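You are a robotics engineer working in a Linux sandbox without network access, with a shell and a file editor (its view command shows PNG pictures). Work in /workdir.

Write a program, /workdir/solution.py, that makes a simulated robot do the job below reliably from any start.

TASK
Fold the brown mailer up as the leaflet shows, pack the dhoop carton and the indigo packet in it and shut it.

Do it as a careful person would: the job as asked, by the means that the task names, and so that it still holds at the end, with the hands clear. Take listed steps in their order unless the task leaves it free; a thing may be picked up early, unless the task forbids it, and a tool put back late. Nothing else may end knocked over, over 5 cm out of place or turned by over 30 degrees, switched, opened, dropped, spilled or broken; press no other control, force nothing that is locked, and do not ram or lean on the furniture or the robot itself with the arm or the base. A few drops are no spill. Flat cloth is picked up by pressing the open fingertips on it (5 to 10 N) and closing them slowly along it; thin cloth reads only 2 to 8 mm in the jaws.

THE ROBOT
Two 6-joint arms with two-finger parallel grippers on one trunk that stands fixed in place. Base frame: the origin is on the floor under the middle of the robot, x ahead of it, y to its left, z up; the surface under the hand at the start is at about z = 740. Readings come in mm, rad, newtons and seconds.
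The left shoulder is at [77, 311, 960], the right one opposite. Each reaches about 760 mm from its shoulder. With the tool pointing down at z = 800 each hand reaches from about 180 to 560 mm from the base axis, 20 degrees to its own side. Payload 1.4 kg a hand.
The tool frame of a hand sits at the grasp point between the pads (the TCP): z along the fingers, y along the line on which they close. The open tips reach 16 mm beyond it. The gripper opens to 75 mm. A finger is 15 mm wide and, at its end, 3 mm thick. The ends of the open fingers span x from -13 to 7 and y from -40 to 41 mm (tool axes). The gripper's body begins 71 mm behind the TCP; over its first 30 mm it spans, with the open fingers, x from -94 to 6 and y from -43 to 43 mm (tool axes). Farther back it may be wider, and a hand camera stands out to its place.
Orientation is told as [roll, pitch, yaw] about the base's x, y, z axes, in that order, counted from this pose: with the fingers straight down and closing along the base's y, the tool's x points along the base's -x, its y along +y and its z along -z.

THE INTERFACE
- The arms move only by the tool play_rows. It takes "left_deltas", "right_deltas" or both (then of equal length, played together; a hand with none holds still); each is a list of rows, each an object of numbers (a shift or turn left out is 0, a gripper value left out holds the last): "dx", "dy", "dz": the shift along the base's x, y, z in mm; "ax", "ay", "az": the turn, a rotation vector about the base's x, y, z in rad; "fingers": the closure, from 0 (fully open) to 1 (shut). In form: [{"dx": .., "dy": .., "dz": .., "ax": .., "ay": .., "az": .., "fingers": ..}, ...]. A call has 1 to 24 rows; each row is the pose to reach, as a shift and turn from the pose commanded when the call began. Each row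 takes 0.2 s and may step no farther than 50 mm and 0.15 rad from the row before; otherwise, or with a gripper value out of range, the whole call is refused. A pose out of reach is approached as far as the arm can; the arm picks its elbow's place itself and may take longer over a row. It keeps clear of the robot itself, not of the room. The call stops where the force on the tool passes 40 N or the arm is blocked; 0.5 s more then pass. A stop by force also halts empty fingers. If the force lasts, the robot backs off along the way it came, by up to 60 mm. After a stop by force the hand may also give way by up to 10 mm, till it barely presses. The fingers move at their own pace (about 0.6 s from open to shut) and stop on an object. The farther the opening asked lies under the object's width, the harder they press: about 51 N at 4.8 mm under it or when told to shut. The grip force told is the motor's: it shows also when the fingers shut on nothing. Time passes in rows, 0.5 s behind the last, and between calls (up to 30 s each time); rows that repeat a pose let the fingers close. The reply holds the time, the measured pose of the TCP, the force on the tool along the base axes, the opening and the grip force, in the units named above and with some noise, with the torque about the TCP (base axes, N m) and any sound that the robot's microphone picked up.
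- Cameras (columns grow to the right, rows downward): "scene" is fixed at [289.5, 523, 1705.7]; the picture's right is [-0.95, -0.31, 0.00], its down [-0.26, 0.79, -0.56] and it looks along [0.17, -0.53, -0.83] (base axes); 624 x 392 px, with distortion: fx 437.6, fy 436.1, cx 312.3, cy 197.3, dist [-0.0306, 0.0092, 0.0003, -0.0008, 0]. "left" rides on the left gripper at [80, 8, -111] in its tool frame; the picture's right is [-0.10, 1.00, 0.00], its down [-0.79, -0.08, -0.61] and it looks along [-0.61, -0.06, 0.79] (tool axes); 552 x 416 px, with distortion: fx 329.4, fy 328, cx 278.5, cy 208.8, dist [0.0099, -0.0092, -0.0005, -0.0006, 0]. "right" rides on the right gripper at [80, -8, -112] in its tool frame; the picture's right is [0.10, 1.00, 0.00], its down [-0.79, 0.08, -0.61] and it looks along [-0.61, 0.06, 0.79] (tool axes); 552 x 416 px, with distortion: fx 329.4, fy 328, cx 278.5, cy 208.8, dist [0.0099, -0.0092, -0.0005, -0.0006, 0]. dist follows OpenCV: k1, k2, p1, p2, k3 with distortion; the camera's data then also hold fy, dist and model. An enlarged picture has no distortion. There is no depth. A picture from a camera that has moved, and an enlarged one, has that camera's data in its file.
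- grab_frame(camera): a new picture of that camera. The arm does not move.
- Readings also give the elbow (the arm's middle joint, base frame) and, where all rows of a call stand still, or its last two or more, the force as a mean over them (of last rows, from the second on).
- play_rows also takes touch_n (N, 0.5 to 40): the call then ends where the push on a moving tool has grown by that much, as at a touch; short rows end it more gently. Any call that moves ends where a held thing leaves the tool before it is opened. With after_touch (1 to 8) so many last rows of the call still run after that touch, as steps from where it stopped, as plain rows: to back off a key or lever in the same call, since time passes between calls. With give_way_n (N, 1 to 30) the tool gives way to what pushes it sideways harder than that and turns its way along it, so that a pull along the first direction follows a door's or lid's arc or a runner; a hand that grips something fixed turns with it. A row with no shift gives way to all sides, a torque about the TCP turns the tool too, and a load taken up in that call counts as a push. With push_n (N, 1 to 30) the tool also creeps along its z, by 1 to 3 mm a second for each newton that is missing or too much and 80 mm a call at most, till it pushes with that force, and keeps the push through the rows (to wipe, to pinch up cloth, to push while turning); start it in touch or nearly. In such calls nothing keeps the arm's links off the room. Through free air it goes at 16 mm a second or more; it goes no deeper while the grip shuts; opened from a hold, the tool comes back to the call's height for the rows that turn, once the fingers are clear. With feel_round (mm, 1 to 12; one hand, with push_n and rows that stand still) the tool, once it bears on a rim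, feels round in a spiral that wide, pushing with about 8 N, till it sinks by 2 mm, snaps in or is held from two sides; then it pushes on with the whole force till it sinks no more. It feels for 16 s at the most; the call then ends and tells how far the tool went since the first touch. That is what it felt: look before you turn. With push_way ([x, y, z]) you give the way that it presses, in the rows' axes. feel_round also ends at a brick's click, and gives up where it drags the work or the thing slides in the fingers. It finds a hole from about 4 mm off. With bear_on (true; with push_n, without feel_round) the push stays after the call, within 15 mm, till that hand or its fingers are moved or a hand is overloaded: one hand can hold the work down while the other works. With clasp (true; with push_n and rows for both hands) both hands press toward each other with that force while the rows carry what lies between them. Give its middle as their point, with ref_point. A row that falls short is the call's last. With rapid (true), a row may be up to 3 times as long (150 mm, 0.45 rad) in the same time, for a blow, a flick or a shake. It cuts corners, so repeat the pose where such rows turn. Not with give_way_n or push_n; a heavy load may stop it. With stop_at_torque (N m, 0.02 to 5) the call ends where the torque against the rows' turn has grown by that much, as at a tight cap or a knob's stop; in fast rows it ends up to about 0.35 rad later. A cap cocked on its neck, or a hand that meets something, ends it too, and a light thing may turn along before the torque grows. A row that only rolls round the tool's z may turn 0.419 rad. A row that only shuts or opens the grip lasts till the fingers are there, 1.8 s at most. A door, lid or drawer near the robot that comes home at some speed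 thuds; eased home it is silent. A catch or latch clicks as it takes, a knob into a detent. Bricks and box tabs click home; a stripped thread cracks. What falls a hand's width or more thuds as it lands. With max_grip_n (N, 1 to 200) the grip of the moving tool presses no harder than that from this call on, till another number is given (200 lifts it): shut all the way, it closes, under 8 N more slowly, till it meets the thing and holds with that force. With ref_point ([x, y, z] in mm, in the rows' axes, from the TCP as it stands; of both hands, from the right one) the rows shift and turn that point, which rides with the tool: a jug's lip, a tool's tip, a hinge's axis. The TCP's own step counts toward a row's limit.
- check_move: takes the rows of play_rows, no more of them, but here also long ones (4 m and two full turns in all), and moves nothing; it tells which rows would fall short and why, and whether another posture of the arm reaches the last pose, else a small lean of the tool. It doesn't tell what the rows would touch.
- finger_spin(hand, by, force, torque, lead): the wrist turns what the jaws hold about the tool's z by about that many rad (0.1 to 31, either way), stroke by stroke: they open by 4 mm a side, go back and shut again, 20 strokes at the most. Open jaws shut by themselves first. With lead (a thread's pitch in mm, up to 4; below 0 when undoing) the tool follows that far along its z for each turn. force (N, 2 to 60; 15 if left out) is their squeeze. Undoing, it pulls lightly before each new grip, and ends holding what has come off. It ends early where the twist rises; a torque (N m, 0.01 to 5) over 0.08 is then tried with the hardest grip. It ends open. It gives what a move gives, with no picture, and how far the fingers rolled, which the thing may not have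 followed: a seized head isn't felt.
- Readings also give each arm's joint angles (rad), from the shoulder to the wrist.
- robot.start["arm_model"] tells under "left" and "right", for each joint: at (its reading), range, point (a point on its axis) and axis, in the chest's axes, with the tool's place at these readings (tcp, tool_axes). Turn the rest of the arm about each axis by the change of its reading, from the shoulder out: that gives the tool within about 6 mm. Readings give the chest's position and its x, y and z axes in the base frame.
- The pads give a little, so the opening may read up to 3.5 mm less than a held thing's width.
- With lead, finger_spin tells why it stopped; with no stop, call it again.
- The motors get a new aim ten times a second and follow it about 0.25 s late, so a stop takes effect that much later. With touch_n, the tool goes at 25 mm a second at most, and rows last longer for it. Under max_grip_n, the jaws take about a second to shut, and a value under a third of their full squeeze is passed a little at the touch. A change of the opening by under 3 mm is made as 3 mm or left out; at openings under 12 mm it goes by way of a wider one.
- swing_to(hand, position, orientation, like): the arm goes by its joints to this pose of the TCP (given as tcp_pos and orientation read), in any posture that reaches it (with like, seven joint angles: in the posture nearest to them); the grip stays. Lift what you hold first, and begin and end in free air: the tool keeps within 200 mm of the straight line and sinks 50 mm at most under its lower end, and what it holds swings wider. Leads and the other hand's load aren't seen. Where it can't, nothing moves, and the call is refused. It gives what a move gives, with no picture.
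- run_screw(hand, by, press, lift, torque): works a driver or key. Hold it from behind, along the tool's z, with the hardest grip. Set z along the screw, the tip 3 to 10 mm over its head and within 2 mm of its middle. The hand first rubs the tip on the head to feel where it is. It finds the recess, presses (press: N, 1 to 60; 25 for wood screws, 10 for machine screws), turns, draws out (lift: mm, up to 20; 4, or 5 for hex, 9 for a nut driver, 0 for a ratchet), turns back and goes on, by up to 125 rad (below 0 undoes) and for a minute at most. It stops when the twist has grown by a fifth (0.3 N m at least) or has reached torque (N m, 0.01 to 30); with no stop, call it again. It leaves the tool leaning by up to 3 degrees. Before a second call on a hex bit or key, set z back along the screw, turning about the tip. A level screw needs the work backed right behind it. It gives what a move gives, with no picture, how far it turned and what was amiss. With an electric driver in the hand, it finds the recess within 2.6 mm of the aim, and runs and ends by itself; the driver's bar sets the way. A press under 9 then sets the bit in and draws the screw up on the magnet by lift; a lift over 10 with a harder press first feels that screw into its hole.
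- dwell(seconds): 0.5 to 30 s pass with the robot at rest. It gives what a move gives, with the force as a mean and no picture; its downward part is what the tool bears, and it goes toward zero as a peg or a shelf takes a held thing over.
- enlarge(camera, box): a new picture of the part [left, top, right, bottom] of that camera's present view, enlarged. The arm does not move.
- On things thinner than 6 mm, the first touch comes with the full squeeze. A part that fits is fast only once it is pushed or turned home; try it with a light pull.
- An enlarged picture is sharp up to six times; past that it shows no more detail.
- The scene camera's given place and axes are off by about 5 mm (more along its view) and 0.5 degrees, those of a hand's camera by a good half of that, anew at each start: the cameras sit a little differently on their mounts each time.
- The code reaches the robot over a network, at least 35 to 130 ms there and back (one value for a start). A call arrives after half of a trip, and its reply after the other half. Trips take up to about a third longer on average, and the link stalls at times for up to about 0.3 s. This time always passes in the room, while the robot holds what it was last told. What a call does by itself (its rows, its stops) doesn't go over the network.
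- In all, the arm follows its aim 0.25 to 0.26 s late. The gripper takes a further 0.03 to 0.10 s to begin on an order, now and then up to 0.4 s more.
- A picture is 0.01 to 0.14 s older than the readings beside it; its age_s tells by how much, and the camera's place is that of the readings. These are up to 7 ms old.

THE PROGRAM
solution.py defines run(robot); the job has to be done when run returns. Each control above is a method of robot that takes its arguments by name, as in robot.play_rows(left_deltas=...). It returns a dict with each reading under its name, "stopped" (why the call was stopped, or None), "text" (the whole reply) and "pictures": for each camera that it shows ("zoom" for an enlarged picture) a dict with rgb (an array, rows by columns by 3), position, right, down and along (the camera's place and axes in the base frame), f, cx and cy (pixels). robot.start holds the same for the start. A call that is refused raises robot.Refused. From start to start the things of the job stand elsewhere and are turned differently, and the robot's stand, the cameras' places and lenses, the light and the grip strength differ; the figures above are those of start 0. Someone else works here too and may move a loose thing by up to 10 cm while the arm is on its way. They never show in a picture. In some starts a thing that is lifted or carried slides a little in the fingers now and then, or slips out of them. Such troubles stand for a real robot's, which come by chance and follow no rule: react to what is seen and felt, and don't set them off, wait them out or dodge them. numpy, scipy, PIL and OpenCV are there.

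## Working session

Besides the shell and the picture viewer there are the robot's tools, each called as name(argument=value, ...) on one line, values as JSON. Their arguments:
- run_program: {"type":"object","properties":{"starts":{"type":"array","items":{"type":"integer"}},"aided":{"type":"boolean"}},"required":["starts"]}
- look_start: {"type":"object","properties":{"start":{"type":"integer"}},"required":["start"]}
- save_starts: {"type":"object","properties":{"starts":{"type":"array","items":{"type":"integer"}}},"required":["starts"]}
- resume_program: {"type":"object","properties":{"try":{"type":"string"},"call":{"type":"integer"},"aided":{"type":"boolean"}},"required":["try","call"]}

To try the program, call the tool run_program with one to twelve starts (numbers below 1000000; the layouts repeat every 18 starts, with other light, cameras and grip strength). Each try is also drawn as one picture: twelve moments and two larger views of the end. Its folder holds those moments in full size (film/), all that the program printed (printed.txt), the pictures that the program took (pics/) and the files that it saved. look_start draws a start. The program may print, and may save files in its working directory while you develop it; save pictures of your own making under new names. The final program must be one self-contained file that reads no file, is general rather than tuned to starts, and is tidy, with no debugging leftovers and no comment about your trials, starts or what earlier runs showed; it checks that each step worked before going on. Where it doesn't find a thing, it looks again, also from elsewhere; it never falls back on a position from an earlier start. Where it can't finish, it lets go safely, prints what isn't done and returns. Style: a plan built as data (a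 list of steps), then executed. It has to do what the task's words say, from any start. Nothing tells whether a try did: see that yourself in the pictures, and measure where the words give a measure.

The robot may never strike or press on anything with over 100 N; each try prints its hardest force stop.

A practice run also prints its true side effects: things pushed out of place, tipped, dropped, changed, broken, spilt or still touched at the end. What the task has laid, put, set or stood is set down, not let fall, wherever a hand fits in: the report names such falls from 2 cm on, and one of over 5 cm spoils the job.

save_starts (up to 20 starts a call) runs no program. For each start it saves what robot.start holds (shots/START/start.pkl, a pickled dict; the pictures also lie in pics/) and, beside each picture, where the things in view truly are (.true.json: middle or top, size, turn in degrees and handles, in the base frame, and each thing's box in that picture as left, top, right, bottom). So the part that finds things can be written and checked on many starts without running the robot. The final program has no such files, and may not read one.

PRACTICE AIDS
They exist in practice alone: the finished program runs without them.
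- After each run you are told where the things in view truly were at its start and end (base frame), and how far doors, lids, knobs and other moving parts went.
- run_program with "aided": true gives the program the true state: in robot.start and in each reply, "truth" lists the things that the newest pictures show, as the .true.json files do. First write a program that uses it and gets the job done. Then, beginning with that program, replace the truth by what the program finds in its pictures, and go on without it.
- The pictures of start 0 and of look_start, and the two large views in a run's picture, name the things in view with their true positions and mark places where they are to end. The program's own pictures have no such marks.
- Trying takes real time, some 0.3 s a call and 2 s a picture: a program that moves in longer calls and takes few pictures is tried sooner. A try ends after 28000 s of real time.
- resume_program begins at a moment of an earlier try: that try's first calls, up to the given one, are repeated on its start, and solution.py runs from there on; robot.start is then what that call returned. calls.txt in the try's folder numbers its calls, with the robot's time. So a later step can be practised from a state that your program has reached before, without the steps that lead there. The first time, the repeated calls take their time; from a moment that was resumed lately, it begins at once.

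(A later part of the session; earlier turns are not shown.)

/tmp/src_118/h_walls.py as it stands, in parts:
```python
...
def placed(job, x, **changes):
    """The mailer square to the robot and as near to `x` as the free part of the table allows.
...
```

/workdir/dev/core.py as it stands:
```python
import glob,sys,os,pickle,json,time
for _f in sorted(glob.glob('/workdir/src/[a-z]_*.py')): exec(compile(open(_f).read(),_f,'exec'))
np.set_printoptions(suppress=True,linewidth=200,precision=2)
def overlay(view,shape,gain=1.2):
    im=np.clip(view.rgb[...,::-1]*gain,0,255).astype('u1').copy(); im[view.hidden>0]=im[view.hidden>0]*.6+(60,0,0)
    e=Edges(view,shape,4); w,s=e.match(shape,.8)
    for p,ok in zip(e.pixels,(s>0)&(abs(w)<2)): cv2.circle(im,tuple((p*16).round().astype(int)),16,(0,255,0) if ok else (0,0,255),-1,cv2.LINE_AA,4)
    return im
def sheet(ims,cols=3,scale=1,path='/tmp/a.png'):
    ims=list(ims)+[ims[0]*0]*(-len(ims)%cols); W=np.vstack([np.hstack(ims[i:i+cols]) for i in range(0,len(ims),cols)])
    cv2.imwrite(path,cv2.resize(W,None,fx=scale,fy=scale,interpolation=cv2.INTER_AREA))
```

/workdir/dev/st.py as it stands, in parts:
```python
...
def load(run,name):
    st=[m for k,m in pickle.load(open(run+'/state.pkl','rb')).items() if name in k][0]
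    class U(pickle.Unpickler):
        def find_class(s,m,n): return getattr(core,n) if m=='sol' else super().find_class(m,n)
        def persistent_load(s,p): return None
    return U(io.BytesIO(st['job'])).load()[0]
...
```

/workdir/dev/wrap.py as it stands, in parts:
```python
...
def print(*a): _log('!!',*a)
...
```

```bash
cd /workdir && ./ev 113_start119 104 121 | cut -c1-200; cat > /tmp/x_stop.py <<'E'
E
./b "runs/118_start137:fold up the back wall" spy=2 +dev/stop_on_trouble.py; cat dev/stop_on_trouble.py; cat dev/wrap.py | head -150
```

```text
105 t202.3 l [308,49,950] F[-2,0,-1] w75.0 g0 r [381,-231,782] F[4,1,0] w2.1 g52 
106 t204.9 l [380,177,975] F[-1,0,0] w71.0 g0 r [381,-230,782] F[0,-1,0] w2.1 g52 
107 t206.9 l [380,177,975] F[-2,0,-1] w71.0 g0 r [348,-227,816] F[-1,0,5] w2.1 g52 
108 t209.5 l [462,55,931] F[0,0,0] w71.0 g0 r [348,-228,816] F[-1,0,4] w2.1 g52 
109 t210.8 l [464,53,933] F[5,0,0] w2.2 g52 r [348,-228,816] F[-1,0,5] w2.1 g52 
110 t213.0 l [465,54,865] F[3,0,2] w2.2 g52 r [386,-226,783] F[4,0,0] w2.1 g52 
111 t214.4 l [464,54,866] F[3,0,1] w2.2 g52 r [386,-249,769] F[-2,1,0] w38.1 g0 
112 t216.0 l [464,54,866] F[3,0,1] w2.2 g51 r [385,-291,818] F[4,-2,-2] w38.1 g0 
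113 t218.0 l [380,51,853] F[-1,1,3] w2.2 g52 r [386,-292,819] F[0,0,0] w38.1 g0 
114 t222.4 l [413,53,839] F[-3,-1,14] w2.1 g52 r [386,-292,820] F[0,-1,0] w38.1 g0 
115 t235.9 l [413,53,836] F[-2,-3,14] w2.1 g52 r [387,-292,820] F[0,1,-1] w38.1 g0 
116 t238.0 l [458,54,866] F[2,0,1] w2.1 g52 r [387,-292,820] F[1,-1,0] w38.1 g0 
117 t241.4 l [414,150,932] F[2,-1,0] w75.0 g0 r [387,-292,820] F[-1,0,-1] w38.1 g0 
118 t245.6 l [355,49,951] F[-1,1,-1] w75.0 g0 r [353,-146,945] F[0,-1,0] w75.0 g0 
121 t249.7 l [355,49,951] F[1,0,0] w75.0 g0 r [396,-286,822] F[1,0,1] w38.0 g0 
resume runs/118_start137 104 fold up the back wall
def take_stock(job,step): raise _Stop
# ======================= development wrapper =======================
import sys as _sys, types as _types, pickle as _pickle, io as _io, os as _os, time as _time, traceback as _tb, base64 as _b64, zlib as _zlib
_m=_types.ModuleType('sol'); _m.__dict__.update(globals()); _sys.modules['sol']=_m
for _c in list(globals().values()):
    if isinstance(_c,type) and _c.__module__==Trouble.__module__ and _c is not Trouble: _c.__module__='sol'
_NAME={'front':'front wall','back':'back wall','lid':'lid','flap':'tuck flap'}; _SH={'front':'F','back':'B','lid':'L','flap':'T'}
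for _s in SIDES:
    for _k,_n,_h in(('front_ear','front ear','fe'),('back_ear','back ear','be'),('wing','lid wing','w'),('outer','outer wall','o'),('top','wall top','t'),('inner','inner wall','i')):
        _NAME[f'{_s}_{_k}']=f'{_s} {_n}'; _SH[f'{_s}_{_k}']=_s[0]+_h
def _log(*a):
    open('log.txt','a').write(' '.join(str(np.round(x,1).tolist()) if isinstance(x,(np.ndarray,float,np.floating)) else str(x) for x in a)+'\n')
def _where():
    f=[x for x in _tb.extract_stack() if x.filename==_tb.extract_stack()[-1].filename and not x.name.startswith(('_','<')) and x.name not in('g','play','move','travel','run','carry_out','look','look_over','set_jaws')]
    return '/'.join(x.name for x in f[-2:])
def print(*a): _log('!!',*a)
_REPLAY=_pickle.loads(_zlib.decompress(_b64.b64decode(REPLAY))) if REPLAY else []
def _record(r,kind,value):
    if not r.dry: _pickle.dump((r.calls,kind,value),open('events.pkl','ab'))
def _replayed(r,kind):
    r.calls,k,value=_REPLAY.pop(0); assert k==kind,(r.calls,k,kind); _record(r,k,value)
    if not _REPLAY: _log('-- live after call',r.calls)
    return value
class _Proxy:
    def __init__(s,r): s.r=r; s.start=r.start; s.Refused=r.Refused; s.calls=0; s.fresh={}; s.shape=None; s.dry=type(r).__name__=='Fake'
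    def __getattr__(s,k):
        f=getattr(s.r,k)
        def g(**kw):
            if _REPLAY: return _replayed(s,k)
            s.calls+=1; r=f(**kw)
            if k!='grab_frame': _record(s,k,{a:b for a,b in r.items() if a not in('pictures','truth','arm_model')})
            if k=='grab_frame':
                for t in r.get('truth',[]): s.fresh[t['name'].replace('brown mailer ','').strip('{}')]=t
            else:
                s.fresh={}
                extra=[l for l in r['text'].split('\n') if not l.startswith(('clock','left_','right_','chest','left joints','right joints','stops so far'))]
                if extra and k!='dwell': _log('  >>',s.calls,_where(),' | '.join(extra)[:260])
            return r
        return g
def _true_shape(T,guess):
    H={n:T[k] for n,k in _NAME.items() if k in T}
    if not H: return None
    g=Shape(guess,**{n:t['now'] for n,t in H.items()}); free=PLACE+[n for n in CREASES if n not in H]; free.remove('pitch')
    def make(x): return g.but(pitch=x[0],**dict(zip(free,x[1:])))
    def err(x):
        s=make(x); e=[(x[1:][5:]-[g[n] for n in free[5:]])*.02,[x[3]*.1]]
        for n,t in H.items():
            p=PANELS[n]; ax=s.axes(n)@(p.outward[1],-p.outward[0],0); o=np.array(p.outline); u=(o[0,0]+o[-1,0])/2 if p.crease[0]==0 else p.crease[0]
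            d=s.point(n,u,p.crease[1])-t['pivot']; a=np.array(t['axis']); a=a*np.sign(a@ax)
            if 'ear' in n or 'wing' in n: d=d-ax*(d@ax)
            e+=[d,(ax-a)*100]
        return np.concatenate(e)
    return make(least_squares(err,[g['pitch']+.01]+[g[n] for n in free]).x),set(H)
def _text(s,seen=None,ref=None):
    t='%.0f,%.0f,%.0f y%.1f p%.0f r%.0f '%tuple(s[n] for n in PLACE)
    return t+' '.join('%s=%.0f'%(_SH[n],s[n])+('(%+.0f)'%(ref[n]-s[n]) if ref and abs(ref[n]-s[n])>2.5 else '') for n in CREASES if (abs(s[n])>1.5 or ref and abs(ref[n])>2.5) and (seen is None or n in seen))
def _truth(job,guess):
    r=job.hands.robot; t=_true_shape(r.fresh,Shape(r.shape or guess,**{n:guess[n] for n in PLACE}))
    if t: r.shape=t[0]
    return t
def _spy(job,tag=''):
    r=job.hands.robot
    if r.dry or _REPLAY or not OPT.get('spy'): return
    r.grab_frame(camera='scene'); t=_truth(job,job.box)
    if t:
        s=t[0]; tabs=[f'{h[0]}tab v%.1f z%.1f o%.1f t%.1f'%(*np.abs(apply(np.linalg.inv(s.frame('floor'))@s.frame(h+'_inner'),(0,SIDES[h]*(INNER_V+65.8),1.5))[1:]),s[h+'_outer'],s[h+'_top']) for h in SIDES if s[h+'_inner']+s[h+'_top']>140 and h not in job.latched]
        _log('   spy',tag,*(['F%.1f B%.1f z%.0f r%.0f'%(s['front'],s['back'],s['z'],s['roll'])]+tabs if tabs and OPT.get('tabs') else [_text(*t)]))
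_views=[]; _view0=Eyes.view
def _view(s,side):
    if _REPLAY: return None
    v=_view0(s,side); _views.append((s.robot.calls,side,v.camera.copy(),[p.astype('f4') for p in s.hands.parts(side)[:-3]+s.hands.parts(OTHER[side])])); return v
_look0=Job.look
def _look(job,*a,**k):
    r=job.hands.robot
    if _REPLAY:
        box,fit=_replayed(r,'look'); job.box=Shape(box)
        if isinstance(fit,str): raise Trouble(fit)
        return fit
    try: fit=_look1(job,*a,**k)
    except Trouble as e: _record(r,'look',(dict(job.box),str(e))); raise
    _record(r,'look',(dict(job.box),fit and _types.SimpleNamespace(quality=fit.quality,seen=fit.seen))); return fit
def _look1(job,expected=None,*a,**k):
    r=job.hands.robot; expected=expected or job.box; _views.clear(); t0=_time.time(); fit=bad=None
    try: fit=_look0(job,expected,*a,**k)
    except Trouble as e: bad=e
    t=_truth(job,job.box); q='q%.2f n%d'%(fit.quality,fit.seen.sum()) if fit else 'FAILED'
    if t: d=np.linalg.inv(t[0].ground)@job.box.ground; _log(' look',r.calls,_where(),q,'err[%.1f %.1f %.1f]'%(d[0,3],d[1,3],job.box['yaw']-t[0]['yaw']),_text(*t,job.box))
    else: _log(' look',r.calls,_where(),q,'est',_text(job.box))
    _pickle.dump(dict(views=list(_views),expected=dict(expected),doubts={a:b for a,b in k.items() if a!='others'},where=_where(),got=dict(job.box),truth=t and dict(t[0]),seen=t and t[1],things=r.fresh,holds=list(job.holds)),open('look%04d.pkl'%r.calls,'wb'))
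    if t and OPT.get('truth') and (bad or OPT['truth']>1 or np.hypot(*d[:2,3])>12): _log('  (truth used)'); job.box=Shape(job.box,**{n:t[0][n] for n in['x','y','yaw',*t[1]]}); return fit
    if bad: raise bad
    return fit
_find0=find_in_view
def find_in_view(view,item,near):
    if _REPLAY: return _replayed(_RB[0],'item')
    P=_find0(view,item,near); r=_RB[0]; _record(r,'item',P); t=r.fresh.get(item.name); s='none'
    if P is not None: s='%.0f,%.0f y%.0f'%(*P[:2,3],np.degrees(np.arctan2(P[1,0],P[0,0])))
    if t: s+=' true %s y%s t%s'%(t['centre'],t.get('yaw'),t.get('tilt'))
    _log(' item',r.calls,_where(),item.name[:5],s); _pickle.dump(dict(view=_views[-1],item=item.name,got=P,truth=t),open('item%04d.pkl'%r.calls,'wb')); return P
_RB=[]; _share0=share_inside
def share_inside(view,item,box):
    r=_RB[0]
    if _REPLAY: return _replayed(r,'share')
    x=1 if r.dry else _share0(view,item,box); _record(r,'share',x); t=r.fresh.get(item.name); _log(' inside',r.calls,item.name[:5],'%.2f'%x,t and 'true %s y%s t%s'%(apply(np.linalg.inv(box.ground),t['centre']).round(),t.get('yaw'),t.get('tilt'))); return x
_play0=Hands.play
def _play(s,stations,*a,**k):
    _play0(s,stations,*a,**k)
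    if OPT.get('spy',0)>1 and OPT.get('in','') in _where(): _spy(s.robot.job)
    if OPT.get('moves') and not s.robot.dry and not _REPLAY and OPT.get('in','') in _where(): _log('    mv',s.robot.calls,_where(),*[x for h in stations for x in(h[0],apply(np.linalg.inv(s.robot.job.box.ground)@s.tool(h),(0,0,TIP)).round().astype(int),'e',(s.read_pose(h)-s.commanded[h])[:3,3].round().astype(int),'F',np.round(s.readings[h+'_ft_force']).astype(int),'w%.1f g%.0f'%(s.opening(h),s.readings[h+'_grip_force']))])
_wait0=Hands.wait
def _wait(s,sec): _wait0(s,sec); _spy(s.robot.job,'wait')
Eyes.view,Job.look,Hands.play,Hands.wait=_view,_look,_play,_wait
_solve0=solve_calibration; Arm.base=np.eye(4)
def solve_calibration(*a):
    r=_solve0(*a); _log(' cal',len(r[3]),r[3],{h:np.degrees(o.offsets).round(1).tolist() for h,o in r[0].items()},_text(r[2])); return r
Item.__hash__=lambda s:hash(s.name); Item.__eq__=lambda a,b:a.name==b.name
class _Pk(_pickle.Pickler):
    def persistent_id(s,o): return 'robot' if isinstance(o,_Proxy) else None
_marks={}; _carry0=carry_out; _Job0=Job; _run0=run
class _Stop(BaseException): pass
def carry_out(job,step):
    r=job.hands.robot; r.job=job
    if STATE and not _marks and (OPT.get('at') or STATE['name']) not in step.name: return True
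    f=_io.BytesIO(); job.hands.readings={k:v for k,v in job.hands.readings.items() if k not in('pictures','truth','arm_model')}; mh=job.__dict__.pop('mishaps'); _Pk(f).dump((job,r.shape)); job.mishaps=mh
    _marks[step.name]=dict(name=step.name,calls=r.calls,job=f.getvalue()); _pickle.dump(_marks,open('state.pkl','wb'))
    if OPT.get('stop') and OPT['stop'] in step.name: raise _Stop
    _log('==',step.name,'call',r.calls,'t=%.0f'%job.hands.readings['clock'],'real %.0f'%(_time.time()-_T0))
    if r.dry: r.r.step=step.name; r.r.job=job
    return _carry0(job,step)
def Job(robot):
    if not STATE: return _Job0(robot)
    u=_pickle.Unpickler(_io.BytesIO(STATE['job'])); u.persistent_load=lambda p:robot; job,robot.shape=u.load(); robot.calls=STATE['calls']
    job.__dict__={'cleared':set(),'items':{},'packed':[],'load':None,**job.__dict__,'mishaps':(Trouble,robot.Refused)}
    _it={i.name:i for i in(DHOOP,INDIGO)}; job.items={_it[k.name]:v for k,v in job.items.items()}; job.packed=[_it[k.name] for k in job.packed]
    if robot.dry: robot.r.place(job)
    return job
def run(robot):
    global _T0; _T0=_time.time()
    _RB[:]=[_Proxy(robot)]
    try: _run0(_RB[0])
    except _Stop: _log('stopped')
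    except Exception as e: _log('CRASH',repr(e),' < '.join('%s:%d'%(x.name,x.lineno) for x in _tb.extract_tb(e.__traceback__)[::-1][:5])); _sys.stdout.write('CRASH')
    _log('end real %.0f'%(_time.time()-_T0))
```

resume_program(try="runs/118_start137", call=104, aided=true)

```text
start 137: the program ran to its end; ended at 241 s after 30 calls; force stops 0; side effects: none; picture: runs/119_start137/film.png
truly, at the start (base frame, mm): brown mailer middle [275.0, -99.0, 741.0], turned -75.0 degrees; dhoop carton middle [391.0, 204.0, 749.0], turned -109.0 degrees; brown mailer inside top [278.0, -98.0, 743.0], turned -75.0 degrees; indigo packet middle [533.0, -332.0, 751.0], turned 0.0 degrees; brown mailer left outer wall middle [241.0, 22.0, 741.0], turned to -0.0 degrees (shut 90.0, open 0.0); brown mailer left wall top middle [232.0, 57.0, 741.0], turned to 0.0 degrees (shut 90.0, open 0.0); brown mailer left back ear middle [329.0, 35.0, 741.0], turned to 0.0 degrees (shut 90.0, open 0.0); brown mailer left inner wall middle [222.0, 91.0, 741.0], turned to 0.0 degrees (shut 90.0, open 0.0); brown mailer left front ear middle [160.0, -11.0, 741.0], turned to -0.0 degrees (shut 90.0, open 0.0); brown mailer back wall middle [361.0, -75.0, 741.0], turned to -0.0 degrees (shut 90.0, open 0.0); brown mailer left lid wing middle [417.0, 50.0, 741.0], turned to 0.0 degrees (shut 90.0, open 0.0); brown mailer front wall middle [189.0, -123.0, 741.0], turned to 0.0 degrees (shut 90.0, open 0.0); brown mailer lid middle [445.0, -52.0, 741.0], turned to -0.0 degrees (shut 90.0, open 0.0); brown mailer right back ear middle [389.0, -187.0, 741.0], turned to 0.0 degrees (shut 90.0, open 0.0); brown mailer right outer wall middle [308.0, -221.0, 741.0],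 turned to -0.0 degrees (shut 90.0, open 0.0); brown mailer tuck flap middle [525.0, -30.0, 741.0], turned to -0.0 degrees (shut 90.0, open 0.0)
truly, at the end (base frame, mm): brown mailer middle [335.0, -68.0, 741.0], turned -82.0 degrees; dhoop carton middle [480.0, 202.0, 749.0], turned -109.0 degrees; brown mailer inside top [339.0, -67.0, 743.0], turned -82.0 degrees; indigo packet middle [533.0, -332.0, 751.0], turned 0.0 degrees; brown mailer left lid wing middle [455.0, 55.0, 824.0], turned to -3.0 degrees (shut 90.0, open 0.0); brown mailer right lid wing middle [481.0, -155.0, 825.0], turned to 0.8 degrees (shut 90.0, open 0.0); brown mailer tuck flap middle [498.0, -46.0, 902.0], turned to -0.0 degrees (shut 90.0, open 0.0); brown mailer right front ear middle [290.0, -190.0, 772.0], turned to -1.0 degrees (shut 90.0, open 0.0); brown mailer lid middle [468.0, -50.0, 825.0], turned to 39.0 degrees (shut 90.0, open 0.0); brown mailer left back ear middle [403.0, 57.0, 757.0], turned to 1.2 degrees (shut 90.0, open 0.0); brown mailer left front ear middle [259.0, 38.0, 772.0], turned to -1.0 degrees (shut 90.0, open 0.0); brown mailer front wall middle [275.0, -76.0, 773.0], turned to 81.8 degrees (shut 90.0, open 0.0); brown mailer left inner wall middle [310.0, 122.0, 760.0], turned to 31.4 degrees (shut 90.0, open 0.0); brown mailer right back ear middle [433.0, -171.0, 757.0], turned to 0.7 degrees (shut 90.0, open 0.0); brown mailer left outer wall middle [319.0, 57.0, 742.0], turned to 0.6 degrees (shut 90.0, open 0.0); brown mailer right outer wall middle [352.0, -193.0, 742.0], turned to 0.4 degrees (shut 90.0, open 0.0)
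truly, parts that move: brown mailer left outer wall turns from 90 (shut) to 0 (open) degrees: -0 at the start, -4.9 to 3.2 on the way, 0.6 at the end; brown mailer left wall top turns from 90 (shut) to 0 (open) degrees: 0 at the start, 0 to 12.4 on the way, 1.9 at the end; brown mailer left back ear turns from 90 (shut) to 0 (open) degrees: 0 at the start, 0 to 1.3 on the way, 1.2 at the end; brown mailer left inner wall turns from 90 (shut) to 0 (open) degrees: 0 at the start, 0 to 64.9 on the way, 31.4 at the end; brown mailer left front ear turns from 90 (shut) to 0 (open) degrees: -0 at the start, -6.7 to 0.1 on the way, -1 at the end; brown mailer back wall turns from 90 (shut) to 0 (open) degrees: -0 at the start, -0 to 74.2 on the way, 27.8 at the end; brown mailer left lid wing turns from 90 (shut) to 0 (open) degrees: 0 at the start, -10.9 to 0.2 on the way, -3 at the end; brown mailer front wall turns from 90 (shut) to 0 (open) degrees: 0 at the start, -1.4 to 139.4 on the way, 81.8 at the end
```

```bash
cd /workdir && ./rl 200
```

```text
(no output)
```

```bash
cd /workdir && cat runs/119_start137/log.txt | cut -c1-200; cat rl
```

```text
== fold up the back wall call 104 t=195 real 0
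   spy  370,-49,0 y0.8 p0 r0 F=83 B=28 lt=2 li=32 rt=8 ri=56
   spy  370,-48,-0 y0.7 p0 r-0 F=83 B=28 lt=2 li=32 rt=8 ri=56
   spy  371,-44,1 y1.6 p-34 r0 F=82 B=28 lt=2 li=32 rt=5 ri=60
   spy  371,-44,1 y1.6 p-34 r0 B=28 rt=5 ri=60
   spy  371,-44,1 y1.5 p-34 r0 B=33 L=2 rt=6 ri=58
   spy  372,-47,1 y3.3 p3 r-1 B=66 L=20 lw=-2 ro=-2 rt=9 ri=56
   spy  372,-47,1 y3.4 p-0 r-1 B=62 L=20 lw=-3 rt=3 ri=33
   spy  372,-47,1 y3.3 p-0 r-1 B=62 L=20 lw=-3 rt=3 ri=33
   spy  365,-46,3 y1.1 p0 r-2 B=74 L=52 lo=2 lt=2 li=32 rt=3 ri=33
   spy  306,-54,0 y14.3 p26 r-0 B=26 L=75 lw=-11 lt=2 li=32 rt=2 ri=33
   spy wait 306,-54,1 y14.3 p26 r-0 B=26 L=74 lw=-11 lt=2 li=32 rt=2 ri=33
   spy  335,-70,18 y6.8 p-5 r-7 B=28 L=37 lw=-4 rt=2 ri=31
   spy  335,-68,-0 y7.7 p-0 r-0 lw=-3 lt=2 li=31 ri=30
   spy  335,-68,-0 y7.7 p0 r-0 F=82 L=39 lw=-3 li=31
 look 134 fold_back_wall q0.92 n494 err[1.5 0.3 -0.3] 335,-68,-0 y7.7 p0 r0 F=82 L=39(-3) lw=-3(+3) li=31(+7)
!! fold up the back wall: it did not work
stopped
end real 87
#!/bin/bash
d=$(ls -d /workdir/runs/*|tail -1); sed -n '/live after/,$p' $d/log.txt | sed -E 's/^ *mv ([0-9]+) [a-z_\/]* /\nmv \1 /; s/ r?l?[fb]e=[^ ]*//g; s/ L=[^ ]*//; s/ e \[[^]]*\]//; s/spy [-0-9,]* y[-0-9.]* p-?0 r-?0//' | tr -d '\n' | sed 's/mv /\n/g; s/  */ /g' | cut -c1-${1:-150}; echo
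```

```bash
cd /workdir && cat dev/st.py; cat > /tmp/t1.py <<'E'
import sys; sys.path.insert(0,'/workdir/dev')
from st import *
import glob
for d in sorted(glob.glob('/workdir/runs/11[138]_start*')):
    try: job=load(d,'fold up the back wall')
    except Exception as e: print(d,e); continue
    S=sys.modules['sol']
    tip=min(0, job.box['back'] + job.box['lid'] - 68)
    print(d[-12:], 'room %.0f %.0f'%tuple(job.room), 'x now %.0f'%job.box['x'], 'flat %.0f tipped %.0f up %.0f'%(S.placed(job,385)['x'],S.placed(job,385,pitch=tip)['x'],S.placed(job,385,back=76,lid=8)['x']))
E
python3 /tmp/t1.py
```

```text
import sys; sys.path.insert(0,'dev')
import pickle,io,types,numpy as np,glob
from core import *
import core
def load(run,name):
    st=[m for k,m in pickle.load(open(run+'/state.pkl','rb')).items() if name in k][0]
    class U(pickle.Unpickler):
        def find_class(s,m,n): return getattr(core,n) if m=='sol' else super().find_class(m,n)
        def persistent_load(s,p): return None
    return U(io.BytesIO(st['job'])).load()[0]
def events(run):
    f=open(run+'/events.pkl','rb'); ev=[]
    while f.peek(1): ev.append(pickle.load(f))
    return ev
if __name__=='__main__':
  for run in sorted(glob.glob('runs/103*')):
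    job=load(run,'crease the back'); st=[m for k,m in pickle.load(open(run+'/state.pkl','rb')).items() if 'crease the back' in k][0]
    v=[v for c,k,v in events(run) if c==st['calls']+4][0]; job.hands.readings=v
    out=[]
    for s in SIDES:
        P=job.hands.parts(s); z=[p[:,2].min()-TABLE for p in P]; T=job.hands.tool(s)
        out.append(f"{s[0]} tcp{T[:3,3].round().tolist()} z{np.round(z[5:]).astype(int).tolist()} F{np.round(v[s+'_ft_force']).astype(int).tolist()} j{np.degrees(job.hands.joints(s)).round().astype(int).tolist()}")
    print(run[-2:],*out,sep='\n   ')Traceback (most recent call last):
  File "/tmp/t1.py", line 7, in <module>
    S=sys.modules['sol']
      ~~~~~~~~~~~^^^^^^^
KeyError: 'sol'
```

```bash
cd /workdir && sed -i "s/S=sys.modules\['sol'\]/S=core/" /tmp/t1.py && python3 /tmp/t1.py; ./b "runs/113_start119:fold up the back wall" spy=2 stop=ear
```

```text
/111_start41 room 263 686 x now 356 flat 385 tipped 385 up 385
/111_start42 room 221 663 x now 340 flat 385 tipped 385 up 385
/111_start43 room 249 664 x now 342 flat 385 tipped 385 up 385
/111_start44 room 236 678 x now 338 flat 385 tipped 385 up 385
/111_start45 room 200 641 x now 337 flat 385 tipped 385 up 385
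/111_start51 room 173 615 x now 338 flat 385 tipped 385 up 385
/111_start55 room 189 623 x now 335 flat 385 tipped 385 up 385
/111_start57 room 297 739 x now 386 flat 388 tipped 388 up 388
/111_start58 room 205 645 x now 335 flat 385 tipped 385 up 385
113_start106 room 199 639 x now 336 flat 385 tipped 385 up 385
113_start107 room 220 659 x now 336 flat 385 tipped 385 up 385
113_start108 room 263 705 x now 356 flat 385 tipped 385 up 385
113_start109 room 190 624 x now 340 flat 385 tipped 385 up 385
113_start110 room 211 636 x now 338 flat 385 tipped 385 up 385
113_start111 room 297 739 x now 389 flat 388 tipped 388 up 388
113_start112 room 204 645 x now 336 flat 385 tipped 385 up 385
113_start113 room 263 685 x now 354 flat 385 tipped 385 up 385
113_start118 room 172 612 x now 341 flat 385 tipped 385 up 385
113_start119 room 130 567 x now 339 flat 380 tipped 385 up 385
113_start121 room 260 692 x now 349 flat 385 tipped 385 up 385
113_start122 room 164 605 x now 334 flat 385 tipped 385 up 385
118_start123 room 172 614 x now 337 flat 385 tipped 385 up 385
118_start124 room 199 639 x now 338 flat 385 tipped 385 up 385
118_start127 room 190 625 x now 341 flat 385 tipped 385 up 385
118_start132 room 221 663 x now 338 flat 385 tipped 385 up 385
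118_start133 room 249 664 x now 341 flat 385 tipped 385 up 385
118_start134 room 237 680 x now 339 flat 385 tipped 385 up 385
118_start135 room 200 641 x now 337 flat 385 tipped 385 up 385
118_start136 room 172 612 x now 337 flat 385 tipped 385 up 385
118_start137 room 130 567 x now 338 flat 380 tipped 385 up 385
118_start138 room 233 673 x now 339 flat 385 tipped 385 up 385
118_start140 room 163 605 x now 338 flat 385 tipped 385 up 385
118_start141 room 171 614 x now 339 flat 385 tipped 385 up 385
resume runs/113_start119 104 fold up the back wall
```

resume_program(try="runs/113_start119", call=104, aided=true)

```text
start 119: the program ran to its end; ended at 246 s after 30 calls; force stops 0; side effects: none; picture: runs/120_start119/film.png
truly, at the start (base frame, mm): brown mailer middle [275.0, -99.0, 741.0], turned -75.0 degrees; dhoop carton middle [391.0, 204.0, 749.0], turned -109.0 degrees; brown mailer inside top [278.0, -98.0, 743.0], turned -75.0 degrees; indigo packet middle [533.0, -332.0, 751.0], turned 0.0 degrees; brown mailer left outer wall middle [241.0, 22.0, 741.0], turned to -0.0 degrees (shut 90.0, open 0.0); brown mailer left wall top middle [232.0, 57.0, 741.0], turned to 0.0 degrees (shut 90.0, open 0.0); brown mailer left back ear middle [329.0, 35.0, 741.0], turned to 0.0 degrees (shut 90.0, open 0.0); brown mailer left inner wall middle [222.0, 91.0, 741.0], turned to 0.0 degrees (shut 90.0, open 0.0); brown mailer left front ear middle [160.0, -11.0, 741.0], turned to -0.0 degrees (shut 90.0, open 0.0); brown mailer back wall middle [361.0, -75.0, 741.0], turned to -0.0 degrees (shut 90.0, open 0.0); brown mailer left lid wing middle [417.0, 50.0, 741.0], turned to 0.0 degrees (shut 90.0, open 0.0); brown mailer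 front wall middle [189.0, -123.0, 741.0], turned to 0.0 degrees (shut 90.0, open 0.0); brown mailer lid middle [445.0, -52.0, 741.0], turned to -0.0 degrees (shut 90.0, open 0.0); brown mailer right back ear middle [389.0, -187.0, 741.0], turned to 0.0 degrees (shut 90.0, open 0.0); brown mailer right outer wall middle [308.0, -221.0, 741.0], turned to -0.0 degrees (shut 90.0, open 0.0); brown mailer right inner wall middle [327.0, -289.0, 741.0], turned to 0.0 degrees (shut 90.0, open 0.0)
truly, at the end (base frame, mm): brown mailer middle [388.0, -43.0, 741.0], turned -90.0 degrees; dhoop carton middle [479.0, 217.0, 749.0], turned -109.0 degrees; brown mailer inside top [392.0, -43.0, 743.0], turned -90.0 degrees; indigo packet middle [533.0, -332.0, 751.0], turned 0.0 degrees; brown mailer right lid wing middle [495.0, -148.0, 845.0], turned to 0.7 degrees (shut 90.0, open 0.0); brown mailer left lid wing middle [494.0, 64.0, 845.0], turned to 0.8 degrees (shut 90.0, open 0.0); brown mailer right front ear middle [327.0, -159.0, 772.0], turned to -1.0 degrees (shut 90.0, open 0.0); brown mailer left front ear middle [325.0, 71.0, 772.0], turned to -1.0 degrees (shut 90.0, open 0.0); brown mailer lid middle [495.0, -42.0, 844.0], turned to -34.5 degrees (shut 90.0, open 0.0); brown mailer right back ear middle [454.0, -158.0, 772.0], turned to -7.1 degrees (shut 90.0, open 0.0); brown mailer front wall middle [326.0, -44.0, 773.0], turned to 81.6 degrees (shut 90.0, open 0.0); brown mailer left back ear middle [452.0, 72.0, 772.0], turned to -7.1 degrees (shut 90.0, open 0.0); brown mailer right inner wall middle [389.0, -234.0, 761.0], turned to 33.8 degrees (shut 90.0, open 0.0); brown mailer right outer wall middle [389.0, -169.0, 742.0], turned to 0.0 degrees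 (shut 90.0, open 0.0); brown mailer left outer wall middle [386.0, 83.0, 742.0], turned to 0.6 degrees (shut 90.0, open 0.0); brown mailer right wall top middle [389.0, -205.0, 742.0], turned to 2.5 degrees (shut 90.0, open 0.0)
truly, parts that move: brown mailer left outer wall turns from 90 (shut) to 0 (open) degrees: -0 at the start, -5.4 to 2.4 on the way, 0.6 at the end; brown mailer left wall top turns from 90 (shut) to 0 (open) degrees: 0 at the start, 0 to 8.9 on the way, 2.1 at the end; brown mailer left back ear turns from 90 (shut) to 0 (open) degrees: 0 at the start, -19.3 to 0.1 on the way, -7.1 at the end; brown mailer left inner wall turns from 90 (shut) to 0 (open) degrees: 0 at the start, 0 to 65.4 on the way, 32.5 at the end; brown mailer left front ear turns from 90 (shut) to 0 (open) degrees: -0 at the start, -6 to -0 on the way, -1 at the end; brown mailer back wall turns from 90 (shut) to 0 (open) degrees: -0 at the start, -0 to 144.7 on the way, 100.9 at the end; brown mailer left lid wing turns from 90 (shut) to 0 (open) degrees: 0 at the start, -0.9 to 1 on the way, 0.8 at the end; brown mailer front wall turns from 90 (shut) to 0 (open) degrees: 0 at the start, -1.5 to 138.9 on the way, 81.6 at the end
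```

```bash
cd /workdir && cat runs/120_start119/log.txt | cut -c1-200; for r in runs/11[138]_start*; do grep -h -A1 "== fold up the back" $r/log.txt | tail -1 | sed -E 's/ n[0-9]+//' | cut -c1-140; done
```

```text
== fold up the back wall call 104 t=200 real 0
   spy  375,-49,-0 y0.5 p-0 r0 F=82 B=28 lt=2 li=32 rt=8 ri=57
   spy  375,-49,-0 y0.4 p-0 r-0 F=82 B=28 lt=2 li=32 rt=9 ri=57
   spy  385,-43,1 y-0.5 p-39 r-0 F=82 B=28 lt=2 li=32 rt=4 ri=60
   spy  385,-43,1 y-0.6 p-39 r-0 B=28 rt=4 ri=59
   spy  385,-43,1 y-0.3 p-39 r0 B=30 rt=4 ri=59
   spy  380,-44,0 y1.1 p-0 r-0 B=71 L=11 ro=2 rt=8 ri=55
   spy  380,-44,0 y1.1 p0 r-0 B=71 L=11 rt=3 ri=34
   spy  380,-44,0 y1.1 p0 r-0 B=71 L=11 lt=2 rt=3 ri=34
   spy  379,-46,1 y-1.3 p0 r-0 B=113 L=10 lt=2 li=32 rt=2 ri=34
   spy  384,-48,0 y-2.4 p0 r-0 B=142 L=-68 lbe=-12 lt=2 li=32 rt=2 ri=34
   spy wait 384,-48,0 y-2.4 p-0 r-0 B=145 L=-72 lbe=-19 lt=2 li=32 rt=2 ri=34
   spy  389,-44,0 y-1.0 p-0 r-0 B=101 L=-32 lbe=-7 lt=2 rbe=-7 rt=2 ri=34
   spy  387,-43,-0 y0.5 p0 r-0 lbe=-7 lt=2 li=32 rbe=-7 rt=2 ri=34
   spy  387,-43,-0 y0.5 p-0 r-0 F=82 L=-34 lbe=-7 rbe=-7 rt=2 ri=34
 look 134 fold_back_wall q0.83 n507 err[-0.9 -1.3 -0.2] 387,-43,-0 y0.5 p-0 r-0 F=82 L=-34 lbe=-7 rbe=-7 rt=2 ri=34(+3)
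stopped
end real 89
 look 124 fold_back_wall q0.85 err[-1.3 -0.9 0.1] 390,6,-1 y1.2 p0 r0 F=82 L=-34 lbe=-6 li=34(+5) rbe=-6 ri=34
 look 133 fold_back_wall q0.87 err[-0.6 -2.2 -0.2] 390,-30,-0 y0.9 p-0 r0 F=82 L=-35 lbe=-9 li=34(+6) rbe=-9(+3) ri=34
 look 120 fold_back_wall q0.81 err[-0.5 -1.6 -0.1] 387,-6,-0 y1.3 p0 r-0 F=82 L=-34 lbe=-3 li=34(+4) rbe=-3 ri=33
 look 102 fold_back_wall q0.91 err[-1.6 -1.2 0.3] 389,8,-0 y2.8 p0 r0 F=82 L=-35 li=35(+5) ri=33(+3)
 look 157 fold_back_wall q0.84 err[0.0 -1.7 0.1] 388,7,-0 y2.8 p0 r0 F=82(+3) L=-35 lbe=-2 li=31(+6) rbe=-2 ri=32
 look 104 fold_back_wall q0.88 err[-0.3 -1.4 0.2] 388,6,-1 y1.5 p-0 r-0 F=82 L=-35 lbe=-3 li=33(+6) rbe=-3 ri=35
 look 122 fold_back_wall q0.89 err[-1.5 -1.5 0.2] 392,11,-1 y1.8 p-0 r-0 F=82 L=-35 lbe=-7 li=32(+7) rbe=-7 ri=32(+4)
 look 102 fold_back_wall q0.90 err[-0.2 -2.7 0.5] 389,7,-0 y3.0 p0 r0 F=81 L=-35 li=36 ri=34(+4)
 look 124 fold_back_wall q0.85 err[-0.5 -1.5 0.2] 389,8,-0 y1.0 p-0 r-0 F=82 L=-35 lbe=-8 li=32(+7) rbe=-8 ri=33(+3)
 look 144 fold_back_wall q0.89 err[-0.9 -1.2 0.4] 390,1,-1 y2.2 p-0 r0 F=82 L=-35 lbe=-5 li=32(+7) rbe=-5 ri=33
 look 182 fold_back_wall q0.84 err[0.2 -1.3 -0.0] 387,4,-0 y2.1 p-0 r0 F=82 L=-34 lo=0 li=35 ri=34
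 look 142 fold_back_wall q0.87 err[-0.3 -1.1 -0.3] 390,-8,-0 y1.3 p0 r0 F=82(+3) L=-35 lbe=-9 li=34(+6) rbe=-9 ri=32
 look 125 fold_back_wall q0.89 err[-1.3 -1.8 0.1] 389,2,-0 y1.9 p-0 r-0 F=82 L=-36 lbe=-9 li=34(+5) rbe=-9 ri=32(+4)
 look 148 fold_back_wall q0.87 err[-1.8 -0.7 0.3] 392,10,-0 y2.2 p0 r-0 F=82 L=-34 lbe=-5 lo=0 li=34 rbe=-5 ri=37
 look 102 fold_back_wall q0.88 err[-0.1 -2.7 0.5] 392,6,-0 y2.8 p0 r0 F=81 L=-34 li=36(+3) ri=34(+3)
 look 122 fold_back_wall q0.84 err[-0.5 -1.9 0.1] 389,3,-0 y2.8 p0 r0 F=82 L=-35 lbe=-6 li=33(+5) rbe=-6 ri=33
 look 123 fold_back_wall q0.90 err[-1.0 -0.7 0.2] 387,8,-0 y2.4 p-0 r0 F=82 L=-34 lbe=-2 li=34(+6) rbe=-2 ri=34
 look 120 fold_back_wall q0.88 err[-1.3 -1.7 -0.3] 393,-43,-0 y2.3 p-0 r-0 F=82 L=-35 lbe=-4 li=33(+6) rbe=-4 ri=34
 look 120 fold_back_wall q0.86 err[-0.7 -1.1 -0.1] 390,-45,-0 y1.8 p-0 r-0 F=82 L=-34 lbe=-7 li=32(+8) rbe=-7 ri=34
 look 122 fold_back_wall q0.88 err[-0.4 -0.7 0.4] 387,6,-0 y1.3 p-0 r0 F=82 L=-35 lbe=-7 li=33(+5) rbe=-7 ri=34(+3)
 look 120 fold_back_wall q0.85 err[-0.4 -1.5 0.3] 392,10,-0 y2.5 p-0 r-0 F=82 L=-34 lbe=-2 li=32(+5) rbe=-2 ri=33
 look 104 fold_back_wall q0.89 err[-0.5 -0.5 0.2] 389,6,-1 y1.6 p0 r-0 F=82 L=-34 li=32(+6) ri=35
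 look 146 fold_back_wall q0.90 err[-0.5 -1.8 0.3] 390,2,-0 y1.6 p-0 r0 F=82 L=-35 lbe=-6 li=32(+7) rbe=-6 ri=34(+3)
 look 122 fold_back_wall q0.87 err[-1.1 -1.5 0.0] 389,6,-1 y1.8 p-0 r-0 F=82 L=-34 lbe=-5 li=33(+6) rbe=-5 ri=34
 look 138 fold_back_wall q0.84 err[0.4 -1.9 -0.1] 389,-28,-1 y1.8 p0 r-0 F=82 L=-35 lbe=-3 li=33(+6) rbe=-3 ri=34
 look 120 fold_back_wall q0.90 err[-0.3 -1.4 -0.1] 388,-8,-1 y1.9 p0 r0 F=82 L=-34 lbe=-5 li=33(+6) rbe=-5 ri=34
 look 102 fold_back_wall q0.83 err[-1.8 -0.9 0.3] 393,3,-0 y2.3 p0 r0 F=82 L=-35 lbe=-5 li=33(+5) rbe=-5 ri=32(+4)
 look 160 fold_back_wall q0.88 err[-1.0 0.3 0.0] 387,-1,-1 y2.3 p-0 r0 F=82 L=-35 lbe=-5 li=33(+5) rbe=-5
 look 120 fold_back_wall q0.86 err[-0.8 -0.3 -0.2] 391,-43,-1 y2.7 p0 r0 F=82 L=-35 lbe=-5 li=33(+7) rbe=-5 ri=33
 look 120 fold_back_wall q0.94 err[1.4 0.1 -0.3] 338,-54,-0 y4.5 p0 r-0 F=82 L=32 lbe=1 li=32(+8)
 look 126 fold_back_wall q0.85 err[-2.0 -2.0 0.1] 390,3,-1 y2.4 p-0 r0 F=82 L=-35 lbe=-2 li=34(+5) rbe=-2 ri=35
 look 122 fold_back_wall q0.87 err[-1.2 -0.9 0.5] 391,7,-1 y1.9 p0 r-0 F=82 L=-34 lbe=-5 li=34(+5) rbe=-5 ri=32(+3)
 look 104 fold_back_wall q0.90 err[-1.2 -1.7 0.3] 388,11,-0 y1.3 p0 r-0 F=82 L=-34 lbe=-3 li=33(+5) rbe=-3 ri=33(+3)
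```

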